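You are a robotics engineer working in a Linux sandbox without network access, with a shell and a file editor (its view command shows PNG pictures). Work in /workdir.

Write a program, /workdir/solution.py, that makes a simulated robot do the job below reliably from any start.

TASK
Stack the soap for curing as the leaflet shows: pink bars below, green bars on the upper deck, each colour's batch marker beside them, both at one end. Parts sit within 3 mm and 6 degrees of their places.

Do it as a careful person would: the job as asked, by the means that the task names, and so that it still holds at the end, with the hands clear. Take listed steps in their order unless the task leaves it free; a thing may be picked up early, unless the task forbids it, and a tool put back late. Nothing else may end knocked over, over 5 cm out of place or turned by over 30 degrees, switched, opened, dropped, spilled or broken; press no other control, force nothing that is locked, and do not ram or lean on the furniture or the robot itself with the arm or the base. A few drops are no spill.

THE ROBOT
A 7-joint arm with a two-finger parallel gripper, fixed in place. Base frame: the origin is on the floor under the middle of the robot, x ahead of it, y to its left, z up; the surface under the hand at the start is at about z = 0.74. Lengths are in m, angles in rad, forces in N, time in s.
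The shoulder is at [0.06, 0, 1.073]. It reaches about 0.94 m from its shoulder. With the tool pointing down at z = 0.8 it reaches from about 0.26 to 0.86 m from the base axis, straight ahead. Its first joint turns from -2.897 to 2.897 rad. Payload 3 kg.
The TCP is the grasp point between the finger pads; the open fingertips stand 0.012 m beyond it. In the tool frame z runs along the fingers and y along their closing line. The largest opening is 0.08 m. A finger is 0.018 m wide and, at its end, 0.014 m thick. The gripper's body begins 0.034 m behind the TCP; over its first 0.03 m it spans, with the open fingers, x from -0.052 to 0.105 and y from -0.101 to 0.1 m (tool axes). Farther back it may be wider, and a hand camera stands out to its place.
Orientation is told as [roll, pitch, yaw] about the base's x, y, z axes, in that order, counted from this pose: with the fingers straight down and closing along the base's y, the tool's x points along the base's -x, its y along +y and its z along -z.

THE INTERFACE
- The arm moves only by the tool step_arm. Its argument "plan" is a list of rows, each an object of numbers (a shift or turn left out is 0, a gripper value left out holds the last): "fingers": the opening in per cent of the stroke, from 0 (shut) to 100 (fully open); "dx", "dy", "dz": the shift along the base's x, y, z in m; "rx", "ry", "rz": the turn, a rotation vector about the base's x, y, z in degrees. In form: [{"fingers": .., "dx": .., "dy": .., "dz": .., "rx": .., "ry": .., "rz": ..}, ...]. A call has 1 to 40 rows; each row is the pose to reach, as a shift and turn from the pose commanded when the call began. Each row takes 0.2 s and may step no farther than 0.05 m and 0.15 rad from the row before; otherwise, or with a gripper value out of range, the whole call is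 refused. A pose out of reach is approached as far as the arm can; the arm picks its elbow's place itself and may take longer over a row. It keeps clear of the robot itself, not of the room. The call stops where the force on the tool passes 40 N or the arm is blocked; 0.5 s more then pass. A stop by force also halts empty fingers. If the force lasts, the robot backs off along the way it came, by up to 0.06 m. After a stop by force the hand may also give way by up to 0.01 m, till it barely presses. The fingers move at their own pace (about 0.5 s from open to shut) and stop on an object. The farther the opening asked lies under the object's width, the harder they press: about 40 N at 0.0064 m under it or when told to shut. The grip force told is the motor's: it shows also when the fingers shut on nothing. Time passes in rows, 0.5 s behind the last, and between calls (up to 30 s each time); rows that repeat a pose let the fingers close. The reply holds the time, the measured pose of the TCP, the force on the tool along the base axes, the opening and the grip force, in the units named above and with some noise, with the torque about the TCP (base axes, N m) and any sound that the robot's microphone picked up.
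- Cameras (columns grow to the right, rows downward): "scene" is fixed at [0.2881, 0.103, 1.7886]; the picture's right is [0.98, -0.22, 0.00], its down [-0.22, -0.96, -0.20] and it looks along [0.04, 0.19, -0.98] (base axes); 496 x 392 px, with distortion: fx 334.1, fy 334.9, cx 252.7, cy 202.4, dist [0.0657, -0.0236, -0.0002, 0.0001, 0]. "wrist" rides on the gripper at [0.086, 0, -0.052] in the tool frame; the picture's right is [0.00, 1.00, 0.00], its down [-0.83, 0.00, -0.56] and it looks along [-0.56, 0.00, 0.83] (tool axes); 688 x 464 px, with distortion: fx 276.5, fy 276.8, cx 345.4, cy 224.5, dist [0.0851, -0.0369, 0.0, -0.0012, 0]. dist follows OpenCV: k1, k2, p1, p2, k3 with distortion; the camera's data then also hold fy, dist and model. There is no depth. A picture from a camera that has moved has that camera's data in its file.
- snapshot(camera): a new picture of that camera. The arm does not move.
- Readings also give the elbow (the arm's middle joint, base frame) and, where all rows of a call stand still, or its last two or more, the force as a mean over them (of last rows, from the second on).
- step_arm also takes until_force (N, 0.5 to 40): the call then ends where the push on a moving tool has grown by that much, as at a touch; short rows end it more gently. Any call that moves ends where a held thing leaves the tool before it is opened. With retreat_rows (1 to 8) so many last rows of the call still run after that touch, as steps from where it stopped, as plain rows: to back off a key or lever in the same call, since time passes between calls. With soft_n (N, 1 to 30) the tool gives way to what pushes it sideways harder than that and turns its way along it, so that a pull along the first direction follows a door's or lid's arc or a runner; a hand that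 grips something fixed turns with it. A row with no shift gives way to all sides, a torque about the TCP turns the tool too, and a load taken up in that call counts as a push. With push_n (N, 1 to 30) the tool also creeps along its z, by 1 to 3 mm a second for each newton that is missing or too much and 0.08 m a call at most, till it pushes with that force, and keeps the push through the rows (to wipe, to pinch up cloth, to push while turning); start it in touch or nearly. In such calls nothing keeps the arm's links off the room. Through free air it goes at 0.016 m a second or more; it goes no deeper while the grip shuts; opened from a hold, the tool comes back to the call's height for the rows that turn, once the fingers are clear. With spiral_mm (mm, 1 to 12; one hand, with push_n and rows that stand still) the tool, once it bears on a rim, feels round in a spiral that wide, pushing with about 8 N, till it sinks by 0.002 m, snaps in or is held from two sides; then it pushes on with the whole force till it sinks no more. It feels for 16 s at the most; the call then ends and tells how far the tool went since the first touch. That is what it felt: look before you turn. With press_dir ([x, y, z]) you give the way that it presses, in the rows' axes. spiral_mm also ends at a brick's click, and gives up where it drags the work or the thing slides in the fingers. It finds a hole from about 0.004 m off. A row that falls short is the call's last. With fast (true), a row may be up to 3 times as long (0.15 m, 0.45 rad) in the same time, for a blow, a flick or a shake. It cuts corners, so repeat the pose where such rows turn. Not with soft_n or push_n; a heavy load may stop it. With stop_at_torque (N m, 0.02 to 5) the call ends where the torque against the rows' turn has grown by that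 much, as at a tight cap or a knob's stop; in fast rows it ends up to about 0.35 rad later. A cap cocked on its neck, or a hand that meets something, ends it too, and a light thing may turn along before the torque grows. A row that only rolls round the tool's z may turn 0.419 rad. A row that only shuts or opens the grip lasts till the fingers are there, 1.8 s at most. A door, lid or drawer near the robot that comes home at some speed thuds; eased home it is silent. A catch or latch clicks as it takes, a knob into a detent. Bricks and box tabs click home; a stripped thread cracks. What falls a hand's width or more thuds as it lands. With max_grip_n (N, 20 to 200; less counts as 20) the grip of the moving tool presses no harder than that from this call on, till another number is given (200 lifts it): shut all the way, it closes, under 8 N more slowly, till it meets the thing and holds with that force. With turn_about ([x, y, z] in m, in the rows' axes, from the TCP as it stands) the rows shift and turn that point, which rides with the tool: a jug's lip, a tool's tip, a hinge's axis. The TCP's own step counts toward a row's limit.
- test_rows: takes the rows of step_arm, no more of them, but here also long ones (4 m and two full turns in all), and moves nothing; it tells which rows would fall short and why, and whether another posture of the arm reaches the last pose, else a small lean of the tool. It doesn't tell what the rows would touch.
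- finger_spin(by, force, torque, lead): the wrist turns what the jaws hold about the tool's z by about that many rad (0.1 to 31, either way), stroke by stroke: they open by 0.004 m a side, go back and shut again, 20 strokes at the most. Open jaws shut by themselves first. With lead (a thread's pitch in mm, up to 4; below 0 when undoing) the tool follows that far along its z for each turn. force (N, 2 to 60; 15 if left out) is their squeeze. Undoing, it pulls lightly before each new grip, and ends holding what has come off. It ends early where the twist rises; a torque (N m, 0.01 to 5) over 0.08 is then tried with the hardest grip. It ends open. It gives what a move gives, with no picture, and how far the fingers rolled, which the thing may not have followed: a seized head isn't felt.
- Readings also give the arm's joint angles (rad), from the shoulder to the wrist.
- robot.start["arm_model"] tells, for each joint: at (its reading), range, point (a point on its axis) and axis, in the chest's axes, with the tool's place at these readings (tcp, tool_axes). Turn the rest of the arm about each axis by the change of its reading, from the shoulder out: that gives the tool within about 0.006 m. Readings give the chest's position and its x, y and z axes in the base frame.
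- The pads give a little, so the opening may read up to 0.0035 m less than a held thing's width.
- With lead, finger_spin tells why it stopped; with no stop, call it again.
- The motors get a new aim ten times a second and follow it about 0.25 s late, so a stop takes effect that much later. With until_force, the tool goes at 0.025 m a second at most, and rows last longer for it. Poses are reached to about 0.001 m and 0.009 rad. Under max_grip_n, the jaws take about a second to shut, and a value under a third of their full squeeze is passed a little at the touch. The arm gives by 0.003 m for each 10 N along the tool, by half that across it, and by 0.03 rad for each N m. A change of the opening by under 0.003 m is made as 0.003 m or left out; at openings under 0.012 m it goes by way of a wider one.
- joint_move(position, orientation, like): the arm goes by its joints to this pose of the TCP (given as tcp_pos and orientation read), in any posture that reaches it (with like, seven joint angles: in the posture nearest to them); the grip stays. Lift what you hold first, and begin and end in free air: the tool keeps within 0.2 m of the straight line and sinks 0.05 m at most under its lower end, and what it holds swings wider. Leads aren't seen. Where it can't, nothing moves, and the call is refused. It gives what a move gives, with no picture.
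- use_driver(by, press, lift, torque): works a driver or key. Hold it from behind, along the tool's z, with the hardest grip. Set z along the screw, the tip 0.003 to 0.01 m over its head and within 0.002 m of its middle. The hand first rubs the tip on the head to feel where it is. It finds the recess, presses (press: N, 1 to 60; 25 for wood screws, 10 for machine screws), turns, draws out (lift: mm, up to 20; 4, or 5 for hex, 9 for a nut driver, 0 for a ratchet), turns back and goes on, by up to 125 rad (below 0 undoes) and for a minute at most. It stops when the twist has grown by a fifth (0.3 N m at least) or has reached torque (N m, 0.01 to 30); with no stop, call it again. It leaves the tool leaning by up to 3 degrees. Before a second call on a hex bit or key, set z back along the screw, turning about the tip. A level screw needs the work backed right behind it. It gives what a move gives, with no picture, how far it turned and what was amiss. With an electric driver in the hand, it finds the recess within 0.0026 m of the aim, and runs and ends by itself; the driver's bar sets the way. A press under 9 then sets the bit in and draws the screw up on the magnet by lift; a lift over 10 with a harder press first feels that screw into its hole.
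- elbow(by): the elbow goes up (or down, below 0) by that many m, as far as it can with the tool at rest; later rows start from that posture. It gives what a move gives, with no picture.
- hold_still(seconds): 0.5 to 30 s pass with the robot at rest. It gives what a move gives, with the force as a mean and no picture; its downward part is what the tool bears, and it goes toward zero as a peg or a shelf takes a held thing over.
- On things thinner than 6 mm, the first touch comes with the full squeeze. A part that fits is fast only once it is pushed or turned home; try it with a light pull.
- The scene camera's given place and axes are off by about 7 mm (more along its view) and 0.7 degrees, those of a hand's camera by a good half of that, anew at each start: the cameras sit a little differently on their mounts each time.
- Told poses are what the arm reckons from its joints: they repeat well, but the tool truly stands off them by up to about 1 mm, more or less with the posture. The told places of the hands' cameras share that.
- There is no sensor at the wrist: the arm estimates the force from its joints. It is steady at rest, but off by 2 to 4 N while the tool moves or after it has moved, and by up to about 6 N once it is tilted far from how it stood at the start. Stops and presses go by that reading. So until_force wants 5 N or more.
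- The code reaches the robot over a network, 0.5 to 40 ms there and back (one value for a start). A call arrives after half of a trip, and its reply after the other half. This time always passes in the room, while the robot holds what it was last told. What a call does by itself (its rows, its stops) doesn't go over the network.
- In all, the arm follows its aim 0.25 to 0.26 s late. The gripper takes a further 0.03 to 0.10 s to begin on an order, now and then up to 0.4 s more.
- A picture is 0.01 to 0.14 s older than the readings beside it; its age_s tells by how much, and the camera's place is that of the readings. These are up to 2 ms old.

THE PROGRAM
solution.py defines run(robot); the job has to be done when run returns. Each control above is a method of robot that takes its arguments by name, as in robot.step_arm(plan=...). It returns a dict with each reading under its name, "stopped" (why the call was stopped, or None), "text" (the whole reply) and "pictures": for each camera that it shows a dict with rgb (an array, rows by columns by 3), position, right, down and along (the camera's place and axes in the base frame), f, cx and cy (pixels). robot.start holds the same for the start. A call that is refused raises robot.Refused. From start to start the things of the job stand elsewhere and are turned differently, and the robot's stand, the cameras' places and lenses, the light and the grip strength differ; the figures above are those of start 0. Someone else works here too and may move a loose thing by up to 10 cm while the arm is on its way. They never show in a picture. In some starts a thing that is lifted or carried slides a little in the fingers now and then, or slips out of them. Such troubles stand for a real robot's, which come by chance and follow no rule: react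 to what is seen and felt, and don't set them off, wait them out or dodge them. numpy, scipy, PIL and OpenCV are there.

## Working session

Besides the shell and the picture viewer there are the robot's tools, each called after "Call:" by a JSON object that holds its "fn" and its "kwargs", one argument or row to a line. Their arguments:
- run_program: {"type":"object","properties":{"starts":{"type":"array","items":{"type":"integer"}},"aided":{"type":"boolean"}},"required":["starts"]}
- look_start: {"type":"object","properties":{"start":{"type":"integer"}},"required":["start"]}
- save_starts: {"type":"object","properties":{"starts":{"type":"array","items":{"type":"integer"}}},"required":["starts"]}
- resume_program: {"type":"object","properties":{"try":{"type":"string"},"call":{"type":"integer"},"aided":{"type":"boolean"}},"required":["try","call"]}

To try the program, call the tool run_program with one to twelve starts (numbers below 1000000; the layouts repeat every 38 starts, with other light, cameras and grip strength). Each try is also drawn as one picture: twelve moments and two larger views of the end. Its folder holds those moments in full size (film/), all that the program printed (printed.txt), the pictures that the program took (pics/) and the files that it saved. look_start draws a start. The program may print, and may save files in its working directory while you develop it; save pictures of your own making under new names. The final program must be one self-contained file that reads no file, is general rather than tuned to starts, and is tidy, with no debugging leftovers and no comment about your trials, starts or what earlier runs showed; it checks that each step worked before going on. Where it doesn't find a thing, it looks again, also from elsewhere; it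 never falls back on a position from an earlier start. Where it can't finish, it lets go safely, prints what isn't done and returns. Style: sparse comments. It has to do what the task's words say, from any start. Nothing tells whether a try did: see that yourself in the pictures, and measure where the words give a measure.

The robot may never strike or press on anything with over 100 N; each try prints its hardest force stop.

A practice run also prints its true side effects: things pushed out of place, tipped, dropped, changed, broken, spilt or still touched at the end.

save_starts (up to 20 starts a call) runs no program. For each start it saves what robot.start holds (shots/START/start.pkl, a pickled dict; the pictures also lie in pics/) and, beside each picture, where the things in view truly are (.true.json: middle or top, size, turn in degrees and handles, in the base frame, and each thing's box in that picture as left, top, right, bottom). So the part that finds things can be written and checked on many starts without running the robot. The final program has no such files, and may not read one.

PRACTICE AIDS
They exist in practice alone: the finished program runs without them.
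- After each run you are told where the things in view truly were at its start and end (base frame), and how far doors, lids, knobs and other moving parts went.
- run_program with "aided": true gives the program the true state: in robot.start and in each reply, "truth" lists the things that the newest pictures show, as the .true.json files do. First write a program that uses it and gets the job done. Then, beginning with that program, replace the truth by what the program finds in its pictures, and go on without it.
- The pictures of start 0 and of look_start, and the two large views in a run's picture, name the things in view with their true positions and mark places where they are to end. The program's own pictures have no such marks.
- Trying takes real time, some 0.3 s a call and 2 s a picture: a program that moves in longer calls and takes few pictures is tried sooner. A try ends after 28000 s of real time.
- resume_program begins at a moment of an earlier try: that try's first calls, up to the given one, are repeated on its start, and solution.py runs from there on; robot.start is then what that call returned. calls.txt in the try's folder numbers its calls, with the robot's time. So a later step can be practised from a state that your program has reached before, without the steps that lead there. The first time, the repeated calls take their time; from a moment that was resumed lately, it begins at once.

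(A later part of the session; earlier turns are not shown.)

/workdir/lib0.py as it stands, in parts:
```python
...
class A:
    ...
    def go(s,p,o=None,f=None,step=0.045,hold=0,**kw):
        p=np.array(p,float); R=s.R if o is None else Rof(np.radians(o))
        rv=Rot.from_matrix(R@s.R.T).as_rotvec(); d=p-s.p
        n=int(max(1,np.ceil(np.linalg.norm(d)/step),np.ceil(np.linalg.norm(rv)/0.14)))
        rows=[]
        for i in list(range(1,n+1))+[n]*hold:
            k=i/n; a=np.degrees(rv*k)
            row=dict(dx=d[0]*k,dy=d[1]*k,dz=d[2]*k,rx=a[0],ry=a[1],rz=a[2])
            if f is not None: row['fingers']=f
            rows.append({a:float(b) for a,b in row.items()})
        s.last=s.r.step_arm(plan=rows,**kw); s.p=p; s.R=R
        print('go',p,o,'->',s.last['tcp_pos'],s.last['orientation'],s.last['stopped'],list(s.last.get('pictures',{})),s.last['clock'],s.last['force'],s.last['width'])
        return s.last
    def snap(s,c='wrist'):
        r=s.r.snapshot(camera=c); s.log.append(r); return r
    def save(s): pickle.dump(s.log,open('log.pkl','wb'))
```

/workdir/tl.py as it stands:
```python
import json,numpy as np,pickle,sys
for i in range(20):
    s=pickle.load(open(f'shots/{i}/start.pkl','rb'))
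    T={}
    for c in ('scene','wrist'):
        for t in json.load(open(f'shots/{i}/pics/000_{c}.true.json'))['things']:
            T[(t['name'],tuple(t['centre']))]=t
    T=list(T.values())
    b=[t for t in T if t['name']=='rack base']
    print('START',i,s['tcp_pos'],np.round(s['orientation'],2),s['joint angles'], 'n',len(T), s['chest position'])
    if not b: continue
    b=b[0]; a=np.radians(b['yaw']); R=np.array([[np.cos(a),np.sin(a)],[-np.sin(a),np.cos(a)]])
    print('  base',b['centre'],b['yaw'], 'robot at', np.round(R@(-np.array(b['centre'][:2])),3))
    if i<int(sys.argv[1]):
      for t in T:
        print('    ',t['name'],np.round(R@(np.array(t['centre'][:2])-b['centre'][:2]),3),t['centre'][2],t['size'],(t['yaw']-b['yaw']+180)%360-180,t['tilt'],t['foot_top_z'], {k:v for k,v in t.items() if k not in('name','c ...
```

Call:
{"fn": "run_program", "kwargs": {
  "starts": [4],
  "aided": true
}}

```text
start 4: the program ran to its end; ended at 20 s after 26 calls; force stops 0; side effects: none; picture: runs/003_start4/film.png
truly, at the start (base frame, m): rack base middle [0.564, -0.034, 0.754], turned -92.0 degrees; upper deck middle [0.354, -0.053, 0.749], turned -94.0 degrees; rack post middle [0.599, 0.182, 0.804], turned 0.0 degrees; rack post middle [0.599, 0.23, 0.804], turned 0.0 degrees; rack post middle [0.599, -0.272, 0.804], turned 0.0 degrees; rack post middle [0.599, -0.32, 0.804], turned 0.0 degrees; pink soap bar middle [0.377, 0.162, 0.773], turned 5.0 degrees; pink soap bar middle [0.356, 0.31, 0.773], turned -1.0 degrees; pink soap bar middle [0.348, -0.317, 0.773], turned -8.0 degrees; pink soap bar middle [0.503, 0.233, 0.773], turned -2.0 degrees; pink soap bar middle [0.487, -0.249, 0.773], turned -18.0 degrees; pink soap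 bar middle [0.485, -0.4, 0.773], turned -1.0 degrees; pink batch marker middle [0.764, 0.284, 0.765], turned 90.0 degrees; green soap bar middle [0.396, 0.227, 0.773], turned 15.0 degrees; green soap bar middle [0.359, -0.267, 0.773], turned -4.0 degrees; green soap bar middle [0.339, -0.398, 0.773], turned 39.0 degrees
truly, at the end (base frame, m): rack base middle [0.564, -0.034, 0.754], turned -92.0 degrees; upper deck middle [0.354, -0.053, 0.749], turned -94.0 degrees; rack post middle [0.599, 0.182, 0.804], turned 0.0 degrees; rack post middle [0.599, 0.23, 0.804], turned 0.0 degrees; rack post middle [0.599, -0.272, 0.804], turned 0.0 degrees; rack post middle [0.599, -0.32, 0.804], turned 0.0 degrees; pink soap bar middle [0.377, 0.162, 0.773], turned 5.0 degrees; pink soap bar middle [0.356, 0.31, 0.773], turned -1.0 degrees; pink soap bar middle [0.348, -0.317, 0.773], turned -8.0 degrees; pink soap bar middle [0.503, 0.233, 0.773], turned -2.0 degrees; pink soap bar middle [0.487, -0.249, 0.773], turned -18.0 degrees; pink soap bar middle [0.485, -0.4, 0.773], turned -1.0 degrees; pink batch marker middle [0.764, 0.284, 0.765], turned 90.0 degrees; green soap bar middle [0.396, 0.227, 0.773], turned 15.0 degrees; green soap bar middle [0.359, -0.267, 0.773], turned -4.0 degrees; green soap bar middle [0.339, -0.398, 0.773], turned 39.0 degrees
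go [ 0.55 -0.03  1.1 ] [0, -20, 0] -> [0.5502, -0.0297, 1.1007] [0.002, -0.349, 0.0] None [] 1.1 [0.0, 0.1, 0.8] 0.0799
clock: 1.1
tcp_pos: [0.5502, -0.0297, 1.1007]
orientation: [0.002, -0.349, 0.0]
force: [0.0, 0.1, 0.8]
moment: [0.07, -0.05, -0.08]
width: 0.0799
finger_force: 0.1
joint angles: [0.208, -0.365, -0.265, 2.478, -0.117, 0.67, 0.021]
elbow: [0.0269, -0.0291, 1.3969]
joints allow a turn about the tool's z of: [2.793, -4.363]
chest position: [-0.0, -0.0003, 1.0729]
chest axes: [[1.0, 0.0, 0.0], [0.0, 1.0, 0.0001], [0.0, -0.0001, 1.0]]
taken
go [ 0.62 -0.03  1.02] [0, -20, 0] -> [0.6204, -0.0299, 1.0198] [0.005, -0.347, 0.002] None [] 2.3 [1.4, 0.2, 2.3] 0.0799
go [0.66 0.08 0.96] [0, -20, 0] -> [0.6603, 0.08, 0.9598] [0.002, -0.347, 0.0] None [] 3.5 [0.8, -0.4, 0.4] 0.0799
go [ 0.66 -0.15  0.96] [0, -20, 0] -> [0.6595, -0.1502, 0.9605] [0.007, -0.349, 0.003] None [] 5.3 [0.6, 0.2, 2.6] 0.0799
go [ 0.6  -0.03  0.88] [0, -20, 0] -> [0.5997, -0.03, 0.8791] [0.003, -0.351, 0.0] None [] 6.7 [0.6, -0.6, 0.5] 0.0799
go [ 0.6  -0.15  0.9 ] [0, -20, 0] -> [0.6003, -0.1498, 0.9006] [0.007, -0.349, 0.004] None [] 7.9 [0.8, 1.3, 1.1] 0.0799
go [0.58 0.08 0.9 ] [0, -20, 0] -> [0.5804, 0.0794, 0.9001] [-0.002, -0.351, -0.004] None [] 9.7 [1.0, -0.8, 0.7] 0.0799
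go [ 0.5  -0.03  0.95] [0, 20, 0] -> [0.5006, -0.0296, 0.9507] [0.009, 0.34, 0.006] None [] 11.2 [-0.3, 1.9, 0.5] 0.0799
go [0.5  0.1  0.88] [0, 0, 0] -> [0.4994, 0.0999, 0.8798] [-0.002, -0.002, 0.002] None [] 12.6 [1.3, 0.2, 0.7] 0.0799
go [0.5  0.1  0.95] [0, 0, 0] -> [0.4996, 0.1004, 0.9501] [0.002, -0.004, 0.0] None [] 13.6 [0.6, -0.1, 0.2] 0.0799
go [0.72 0.27 0.95] [0, 0, 0] -> [0.7206, 0.2699, 0.9504] [-0.002, 0.0, -0.002] None [] 15.6 [0.2, -2.0, 1.1] 0.0799
go [0.72 0.28 0.83] [0, 0, 0] -> [0.7205, 0.2799, 0.8302] [0.001, -0.002, -0.001] None [] 16.9 [0.5, 0.3, 0.7] 0.0799
go [0.72 0.28 0.95] [0, 0, 0] -> [0.7192, 0.2798, 0.9506] [0.001, -0.003, 0.0] None [] 18.1 [0.0, 0.0, 0.0] 0.0799
go [0.53 0.22 0.95] [0, 0, 0] -> [0.5297, 0.2194, 0.9496] [0.002, -0.005, 0.0] None [] 19.8 [0.0, 1.1, 0.4] 0.0799
```

```bash
cd /workdir; ls runs/003_start4 runs/003_start4/pics; cat runs/003_start4/calls.txt | head; python3 -c "
import cv2,glob,numpy as np
fs=sorted(glob.glob('runs/003_start4/pics/*wrist.png'))
print(fs)
ims=[cv2.rotate(cv2.imread(f),cv2.ROTATE_180) for f in fs][-12:]
cv2.imwrite('v/a.png',np.vstack([np.hstack(ims[r*3:r*3+3]) for r in range(4)]))
"
```

```text
runs/003_start4:
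calls.txt
film
film.png
log.pkl
pics
printed.txt
solution.py

runs/003_start4/pics:
000_scene.json
000_scene.png
000_wrist.json
000_wrist.png
002_wrist.json
002_wrist.png
004_wrist.json
004_wrist.png
006_wrist.json
006_wrist.png
009_wrist.json
009_wrist.png
011_wrist.json
011_wrist.png
013_wrist.json
013_wrist.png
015_wrist.json
015_wrist.png
018_wrist.json
018_wrist.png
020_wrist.json
020_wrist.png
023_wrist.json
023_wrist.png
026_wrist.json
026_wrist.png
029_wrist.json
029_wrist.png
1 1.1 s step_arm
2 1.2 s snapshot
3 2.3 s step_arm
4 2.4 s snapshot
5 3.5 s step_arm
6 3.5 s snapshot
7 5.3 s step_arm
8 5.3 s snapshot
9 6.7 s step_arm
10 6.7 s snapshot
['runs/003_start4/pics/000_wrist.png', 'runs/003_start4/pics/002_wrist.png', 'runs/003_start4/pics/004_wrist.png', 'runs/003_start4/pics/006_wrist.png', 'runs/003_start4/pics/009_wrist.png', 'runs/003_start4/pics/011_wrist.png', 'runs/003_start4/pics/013_wrist.png', 'runs/003_start4/pics/015_wrist.png', 'runs/003_start4/pics/018_wrist.png', 'runs/003_start4/pics/020_wrist.png', 'runs/003_start4/pics/023_wrist.png', 'runs/003_start4/pics/026_wrist.png', 'runs/003_start4/pics/029_wrist.png']
```

View /workdir/v/a.png

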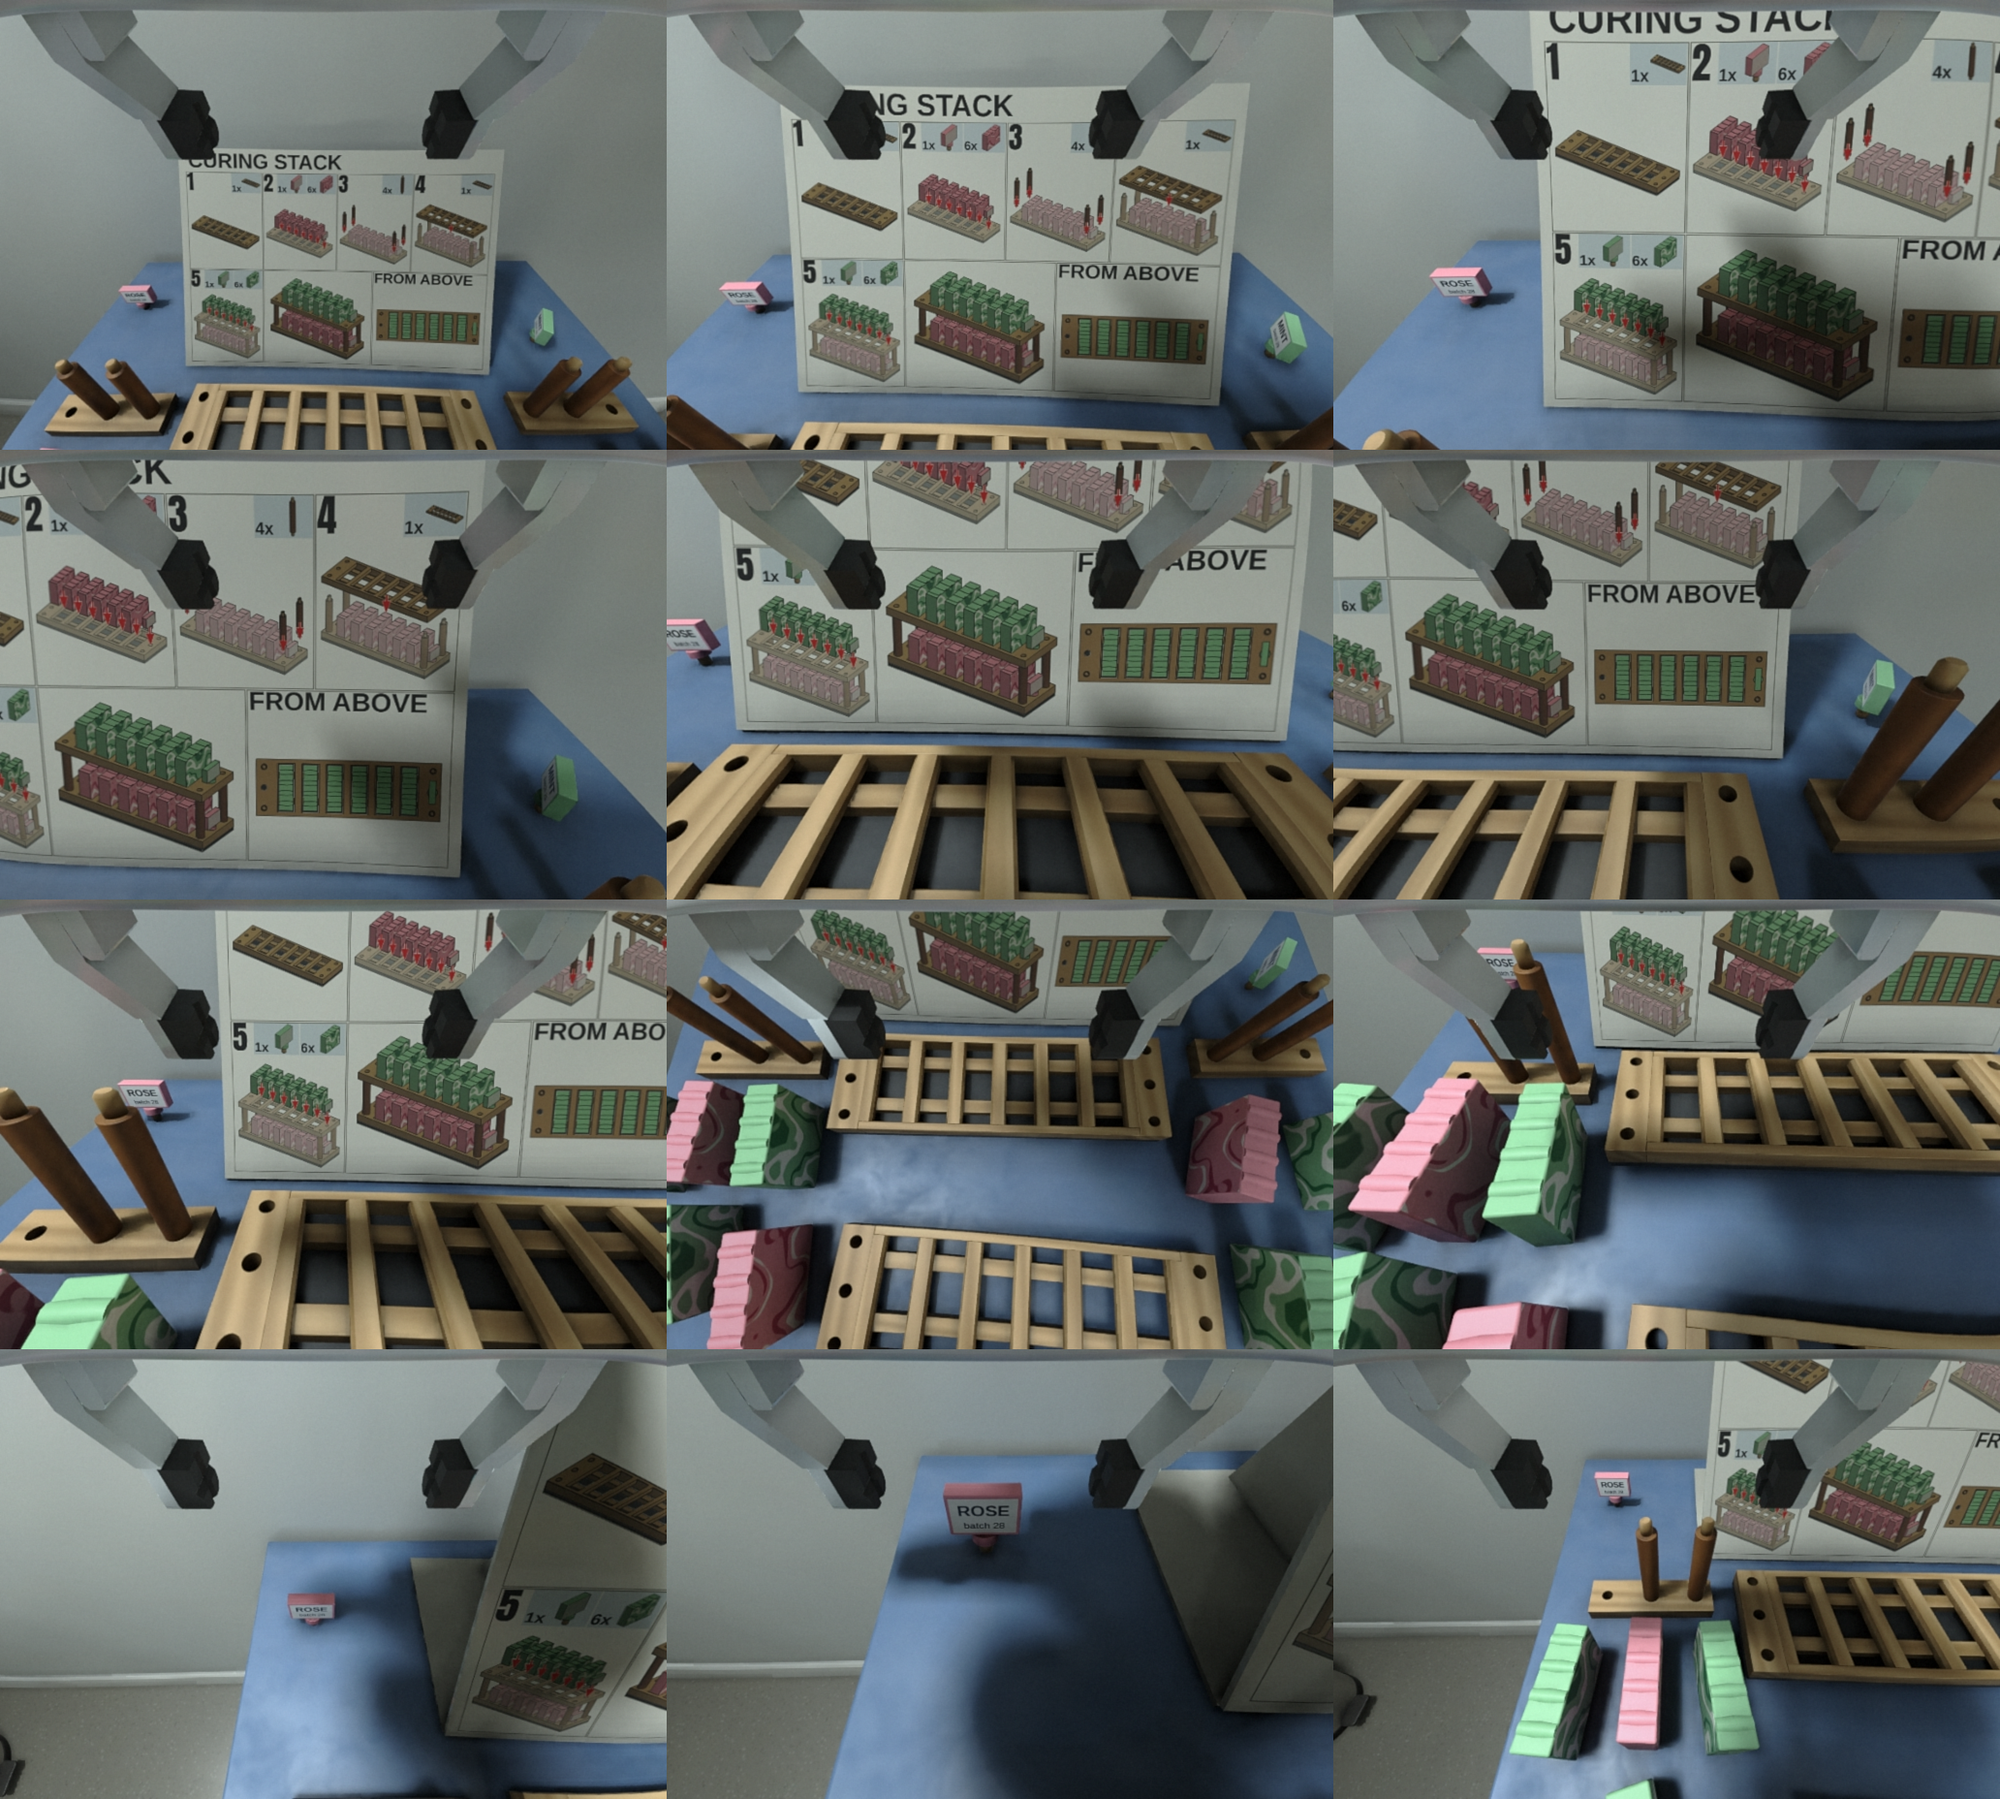

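```bash
cd /workdir; python3 -c "
import cv2,glob,numpy as np
L=lambda n:cv2.rotate(cv2.imread(f'runs/003_start4/pics/{n}_wrist.png'),cv2.ROTATE_180)
Z=lambda im,k:cv2.resize(np.clip(im*1.5,0,255).astype('u1'),None,fx=k,fy=k,interpolation=cv2.INTER_CUBIC)
a=Z(L('009')[40:430,20:480],3)
b=Z(L('026')[110:240,260:400],4)
c=Z(L('004')[290:400,580:688],5)
o=np.zeros((1170,1380+560,3),'u1'); o[:,:1380]=a; o[:520,1380:]=b; o[520:1070,1380:1920]=c
cv2.imwrite('v/a.png',o)
"; python3 tl.py 20 | grep -E "marker|deck"
```

```text
     upper deck [-0.004 -0.142] 0.749 [0.344, 0.11, 0.018] 4.0 0 [0.74, 0.758] 
     pink batch marker [-0.296  0.014] 0.748 [0.044, 0.018, 0.051] 45.0 95 [0.737, 0.759] 
     upper deck [ 0.024 -0.164] 0.749 [0.344, 0.11, 0.018] 8.0 0 [0.74, 0.758] 
     pink batch marker [-0.307  0.097] 0.765 [0.044, 0.018, 0.051] 34.0 0 [0.74, 0.791] 
     upper deck [ 0.006 -0.193] 0.749 [0.344, 0.11, 0.018] 6.0 0 [0.74, 0.758] 
     pink batch marker [-0.275  0.081] 0.765 [0.044, 0.018, 0.051] -180.0 0 [0.74, 0.791] 
     upper deck [ 0.022 -0.155] 0.749 [0.344, 0.11, 0.018] 1.0 0 [0.74, 0.758] 
     pink batch marker [-0.272  0.195] 0.765 [0.044, 0.018, 0.051] -22.0 0 [0.74, 0.791] 
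     upper deck [ 0.026 -0.209] 0.749 [0.344, 0.11, 0.018] -2.0 0 [0.74, 0.758] 
     pink batch marker [-0.325  0.189] 0.765 [0.044, 0.018, 0.051] -178.0 0 [0.74, 0.791] 
     upper deck [-0.038 -0.188] 0.749 [0.344, 0.11, 0.018] -15.0 0 [0.74, 0.758] 
     pink batch marker [-0.365  0.101] 0.765 [0.044, 0.018, 0.051] -19.0 0 [0.74, 0.791] 
     upper deck [ 0.016 -0.202] 0.749 [0.344, 0.11, 0.018] -3.0 0 [0.74, 0.758] 
     pink batch marker [-0.323  0.099] 0.765 [0.044, 0.018, 0.051] -40.0 0 [0.74, 0.791] 
     upper deck [ 0.015 -0.175] 0.749 [0.344, 0.11, 0.018] 12.0 0 [0.74, 0.758] 
     pink batch marker [-0.368  0.054] 0.765 [0.044, 0.018, 0.051] -8.0 0 [0.74, 0.791] 
     upper deck [-0.044 -0.147] 0.749 [0.344, 0.11, 0.018] -6.0 0 [0.74, 0.758] 
     pink batch marker [-0.363  0.087] 0.765 [0.044, 0.018, 0.051] 120.0 0 [0.74, 0.791] 
     upper deck [ 0.009 -0.159] 0.749 [0.344, 0.11, 0.018] 4.0 0 [0.74, 0.758] 
     pink batch marker [-0.348  0.233] 0.765 [0.044, 0.018, 0.051] 41.0 0 [0.74, 0.791] 
     upper deck [ 0.025 -0.187] 0.749 [0.344, 0.11, 0.018] -9.0 0 [0.74, 0.758] 
     pink batch marker [-0.365  0.154] 0.765 [0.044, 0.018, 0.051] -56.0 0 [0.74, 0.791] 
     upper deck [0.036 0.177] 0.749 [0.344, 0.11, 0.018] 177.0 0 [0.74, 0.758] 
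     pink batch marker [ 0.215 -0.273] 0.765 [0.044, 0.018, 0.051] 69.0 0 [0.74, 0.791] 
     upper deck [ 0.015 -0.153] 0.749 [0.344, 0.11, 0.018] -4.0 0 [0.74, 0.758] 
     pink batch marker [-0.315  0.126] 0.765 [0.044, 0.018, 0.051] 80.0 0 [0.74, 0.791] 
     upper deck [-0.013 -0.218] 0.749 [0.344, 0.11, 0.018] 178.0 0 [0.74, 0.758] 
     pink batch marker [-0.337  0.048] 0.765 [0.044, 0.018, 0.051] -36.0 0 [0.74, 0.791] 
     upper deck [ 0.006 -0.18 ] 0.749 [0.344, 0.11, 0.018] -178.0 0 [0.74, 0.758] 
     pink batch marker [-0.327  0.164] 0.765 [0.044, 0.018, 0.051] -61.0 0 [0.74, 0.791] 
     upper deck [ 0.013 -0.152] 0.749 [0.344, 0.11, 0.018] 0.0 0 [0.74, 0.758] 
     pink batch marker [-0.351  0.091] 0.765 [0.044, 0.018, 0.051] -29.0 0 [0.74, 0.791] 
     upper deck [ 0.013 -0.156] 0.749 [0.344, 0.11, 0.018] 8.0 0 [0.74, 0.758] 
     pink batch marker [-0.287  0.203] 0.765 [0.044, 0.018, 0.051] -117.0 0 [0.74, 0.791] 
     upper deck [ 0.014 -0.193] 0.749 [0.344, 0.11, 0.018] 8.0 0 [0.74, 0.758] 
     pink batch marker [-0.373  0.024] 0.765 [0.044, 0.018, 0.051] 57.0 0 [0.74, 0.791] 
     upper deck [ 0.016 -0.202] 0.749 [0.344, 0.11, 0.018] 5.0 0 [0.74, 0.758] 
     pink batch marker [-0.364  0.017] 0.765 [0.044, 0.018, 0.051] -154.0 0 [0.74, 0.791] 
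     upper deck [ 0.015 -0.167] 0.749 [0.344, 0.11, 0.018] 2.0 0 [0.74, 0.758] 
     pink batch marker [-0.33   0.093] 0.765 [0.044, 0.018, 0.051] 19.0 0 [0.74, 0.791] 
```

View /workdir/v/a.png

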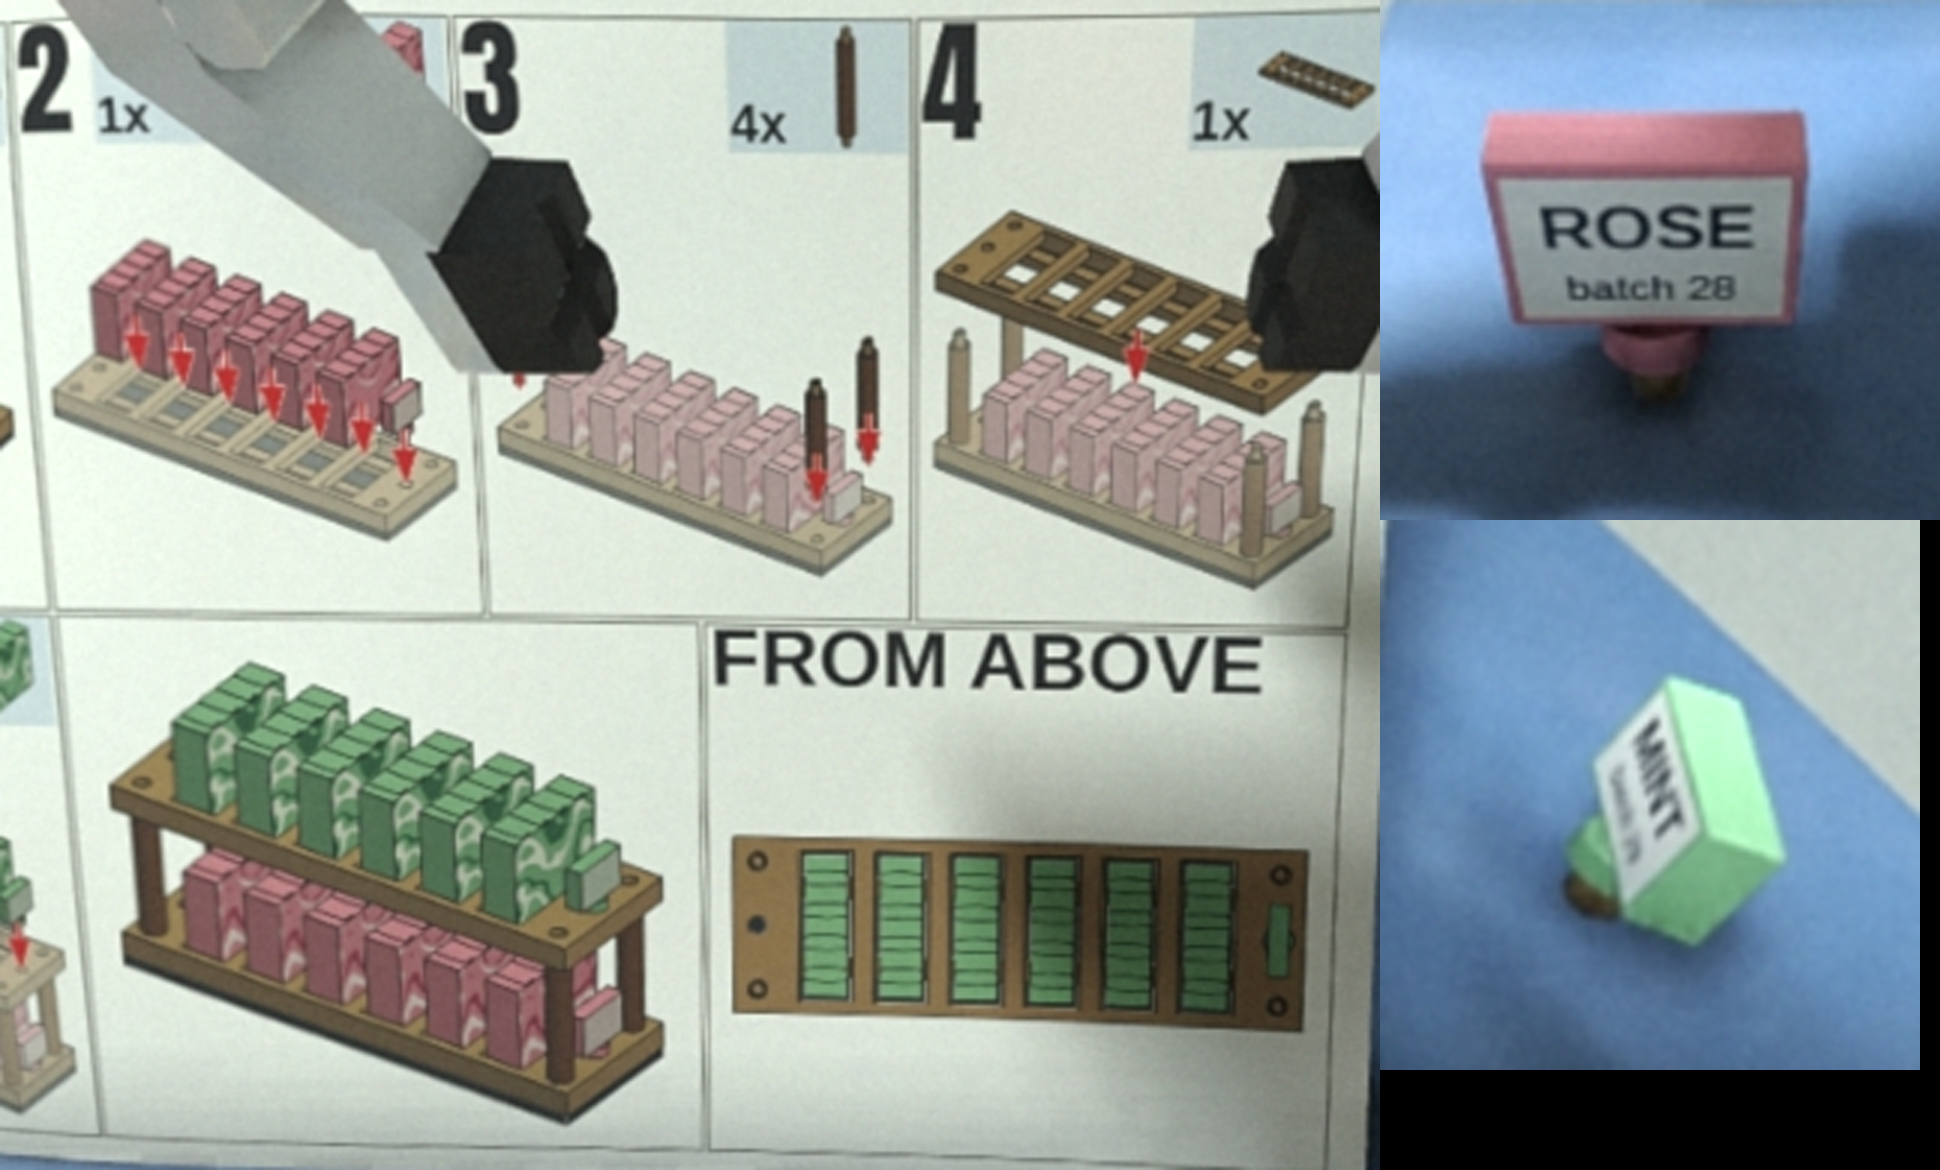

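```bash
cd /workdir; cat lib0.py > solution.py; cat >> solution.py <<'E'
def run(robot):
    a=A(robot)
    def v(p,o,c='wrist'):
        a.go(p,o,hold=2); a.snap(c)
    v([0.45,-0.03,1.05],[0,25,0])
    v([0.45,-0.03,0.92],[0,30,0])
    v([0.53,-0.03,0.83],[0,30,0])
    v([0.53,-0.10,0.83],[0,30,0])
    v([0.50,-0.04,0.80],[0,0,0])
    v([0.44,-0.04,0.80],[0,-25,0])
    a.go([0.44,-0.04,0.92],[0,0,0])
    v([0.50,0.12,0.92],[0,30,0])
    v([0.50,-0.18,0.92],[0,30,0])
    v([0.50,-0.10,0.92],[0,0,-60])
    v([0.50,-0.0,0.92],[0,0,-90])
    v([0.50,-0.0,0.92],[0,0,0])
    v([0.50,-0.05,0.92],[0,0,60])
    v([0.50,-0.10,0.92],[0,0,90])
    v([0.40,-0.05,0.92],[0,0,150])
    a.snap('scene')
    v([0.40,-0.05,0.85],[0,0,180])
    v([0.40,-0.05,0.81],[0,-30,180+0])
    a.go([0.45,-0.05,0.95],[0,0,90])
    a.snap('scene')
    v([0.45,0.0,0.95],[0,0,0])
    v([0.55,0.2,0.92],[0,0,0])
    v([0.53,0.2,0.86],[0,-30,0])
    v([0.53,0.2,0.95],[0,-30,0])
    v([0.72,0.29,0.95],[0,-30,0])
    v([0.73,0.29,0.80],[0,-30,0])
    a.go([0.72,0.29,0.95],[0,-30,0])
    a.go([0.5,0.0,0.95],[0,0,0])
    for f in (60,33,15,0):
        a.go([0.5,0.0,0.95],[0,0,0],f=f,hold=4); a.snap()
    a.save()
E
```

```text
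(no output)
```

Call:
{"fn": "run_program", "kwargs": {
  "starts": [4]
}}

```text
start 4: the program ran to its end; ended at 62 s after 58 calls; force stops 0; side effects: none; picture: runs/004_start4/film.png
truly, at the start (base frame, m): rack base middle [0.564, -0.034, 0.754], turned -92.0 degrees; upper deck middle [0.354, -0.053, 0.749], turned -94.0 degrees; rack post middle [0.599, 0.182, 0.804], turned 0.0 degrees; rack post middle [0.599, 0.23, 0.804], turned 0.0 degrees; rack post middle [0.599, -0.272, 0.804], turned 0.0 degrees; rack post middle [0.599, -0.32, 0.804], turned 0.0 degrees; pink soap bar middle [0.377, 0.162, 0.773], turned 5.0 degrees; pink soap bar middle [0.356, 0.31, 0.773], turned -1.0 degrees; pink soap bar middle [0.348, -0.317, 0.773], turned -8.0 degrees; pink soap bar middle [0.503, 0.233, 0.773], turned -2.0 degrees; pink soap bar middle [0.487, -0.249, 0.773], turned -18.0 degrees; pink soap bar middle [0.485, -0.4, 0.773], turned -1.0 degrees; pink batch marker middle [0.764, 0.284, 0.765], turned 90.0 degrees; green soap bar middle [0.396, 0.227, 0.773], turned 15.0 degrees; green soap bar middle [0.359, -0.267, 0.773], turned -4.0 degrees; green soap bar middle [0.339, -0.398, 0.773], turned 39.0 degrees
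truly, at the end (base frame, m): rack base middle [0.564, -0.034, 0.754], turned -92.0 degrees; upper deck middle [0.354, -0.053, 0.749], turned -94.0 degrees; rack post middle [0.599, 0.182, 0.804], turned 0.0 degrees; rack post middle [0.599, 0.23, 0.804], turned 0.0 degrees; rack post middle [0.599, -0.272, 0.804], turned 0.0 degrees; rack post middle [0.599, -0.32, 0.804], turned 0.0 degrees; pink soap bar middle [0.377, 0.162, 0.773], turned 5.0 degrees; pink soap bar middle [0.356, 0.31, 0.773], turned -1.0 degrees; pink soap bar middle [0.348, -0.317, 0.773], turned -8.0 degrees; pink soap bar middle [0.503, 0.233, 0.773], turned -2.0 degrees; pink soap bar middle [0.487, -0.249, 0.773], turned -18.0 degrees; pink batch marker middle [0.764, 0.284, 0.765], turned 90.0 degrees; green soap bar middle [0.396, 0.227, 0.773], turned 15.0 degrees; green soap bar middle [0.359, -0.267, 0.773], turned -4.0 degrees; green soap bar middle [0.5, 0.172, 0.773], turned 3.0 degrees; green soap bar middle [0.498, 0.295, 0.773], turned -6.0 degrees
2] None [] 17.5 [0.2, 1.8, -1.1] 0.0799
go [ 0.5  -0.1   0.92] [0, 0, -60] -> [0.5, -0.1007, 0.9204] [-0.002, 0.0, -1.049] None [] 20.3 [0.1, 0.7, 1.5] 0.0799
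go [ 0.5  -0.    0.92] [0, 0, -90] -> [0.5003, 0.0006, 0.9201] [-0.003, 0.0, -1.573] None [] 22.1 [0.3, -0.6, 0.3] 0.0799
go [ 0.5  -0.    0.92] [0, 0, 0] -> [0.5003, 0.0002, 0.9202] [0.004, 0.0, 0.002] None [] 25.4 [0.1, 0.0, 0.5] 0.0799
go [ 0.5  -0.05  0.92] [0, 0, 60] -> [0.4999, -0.0498, 0.92] [0.002, 0.0, 1.047] None [] 28.0 [0.0, 0.2, 0.8] 0.0799
go [ 0.5  -0.1   0.92] [0, 0, 90] -> [0.4995, -0.1001, 0.9202] [0.003, -0.002, 1.574] None [] 29.8 [0.4, 0.9, -0.5] 0.0799
go [ 0.4  -0.05  0.92] [0, 0, 150] -> [0.4002, -0.0499, 0.9206] [0.0, -0.003, 2.617] None [] 32.4 [0.1, 0.0, 0.2] 0.0799
go [ 0.4  -0.05  0.85] [0, 0, 180] -> [0.4002, -0.0501, 0.8502] [-0.002, -0.001, 3.14] None [] 34.2 [-0.2, 0.6, 0.6] 0.0799
go [ 0.4  -0.05  0.81] [0, -30, 180] -> [0.4003, -0.0499, 0.8101] [0.007, -0.523, 3.136] None [] 36.0 [1.0, 0.6, -0.7] 0.0799
go [ 0.45 -0.05  0.95] [0, 0, 90] -> [0.4497, -0.0503, 0.9499] [0.002, 0.0, 1.569] None [] 39.1 [0.2, 0.0, 0.2] 0.0799
go [0.45 0.   0.95] [0, 0, 0] -> [0.4504, 0.0001, 0.9499] [-0.002, 0.0, 0.002] None [] 42.5 [0.5, -0.3, 1.1] 0.0799
go [0.55 0.2  0.92] [0, 0, 0] -> [0.55, 0.2009, 0.9199] [-0.002, 0.0, 0.004] None [] 44.7 [1.2, 0.6, 0.5] 0.0799
go [0.53 0.2  0.86] [0, -30, 0] -> [0.5298, 0.2003, 0.8599] [0.0, -0.529, 0.0] None [] 46.5 [0.7, -0.3, 2.1] 0.0799
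go [0.53 0.2  0.95] [0, -30, 0] -> [0.53, 0.1997, 0.9502] [0.0, -0.523, 0.0] None [] 47.9 [-0.1, 0.7, 1.1] 0.0799
go [0.72 0.29 0.95] [0, -30, 0] -> [0.72, 0.2895, 0.9503] [0.0, -0.523, 0.0] None [] 49.8 [0.9, -0.1, 2.8] 0.0799
go [0.73 0.29 0.8 ] [0, -30, 0] -> [0.7297, 0.2895, 0.7996] [0.0, -0.525, 0.0] None [] 51.6 [2.6, -0.7, 2.0] 0.0799
go [0.72 0.29 0.95] [0, -30, 0] -> [0.72, 0.2898, 0.9504] [0.0, -0.524, 0.0] None [] 53.0 [0.8, 0.3, 1.6] 0.0799
go [0.5  0.   0.95] [0, 0, 0] -> [0.5, 0.0004, 0.9501] [0.003, -0.003, 0.0] None [] 55.4 [0.4, 0.1, 1.1] 0.0799
go [0.5  0.   0.95] [0, 0, 0] -> [0.5001, 0.0003, 0.9502] [0.003, -0.002, 0.0] None [] 57.1 [-0.8, 0.8, 0.3] 0.048
go [0.5  0.   0.95] [0, 0, 0] -> [0.5001, 0.0003, 0.9502] [0.003, -0.002, 0.0] None [] 58.9 [-0.8, 0.7, 0.3] 0.026
go [0.5  0.   0.95] [0, 0, 0] -> [0.5001, 0.0003, 0.9502] [0.003, -0.002, 0.0] None [] 60.7 [-0.8, 0.7, 0.3] 0.012
go [0.5  0.   0.95] [0, 0, 0] -> [0.5001, 0.0003, 0.9502] [0.003, -0.002, 0.0] None [] 62.4 [-0.9, 0.7, 0.3] 0.0
```

```bash
cd /workdir; cat > mo.py <<'E'
import sys,pickle,cv2,numpy as np
def mosaic(ims,n=3,out='v/a.png',w=None):
    ims=list(ims); H,W=ims[0].shape[:2]
    ims=[cv2.resize(i,(W,H)) for i in ims]
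    while len(ims)%n: ims.append(np.zeros_like(ims[0]))
    o=np.vstack([np.hstack(ims[r:r+n]) for r in range(0,len(ims),n)])
    if w: o=cv2.resize(o,None,fx=w/o.shape[1],fy=w/o.shape[1],interpolation=cv2.INTER_AREA)
    cv2.imwrite(out,o)
if __name__=='__main__':
    L=pickle.load(open(sys.argv[1],'rb'))
    ims=[]
    for i in map(int,sys.argv[2].split(',')):
        k,p=list(L[i]['pictures'].items())[0]
        im=p['rgb'][::-1,::-1,::-1].copy() if k=='wrist' else p['rgb'][...,::-1].copy()
        cv2.putText(im,str(i),(5,25),0,0.8,(0,255,255),2); ims.append(im)
    mosaic(ims,int(sys.argv[3]) if len(sys.argv)>3 else 3)
E
python3 mo.py runs/004_start4/log.pkl 2,3,4,5,15,19,22,24,26
```

```text
(no output)
```

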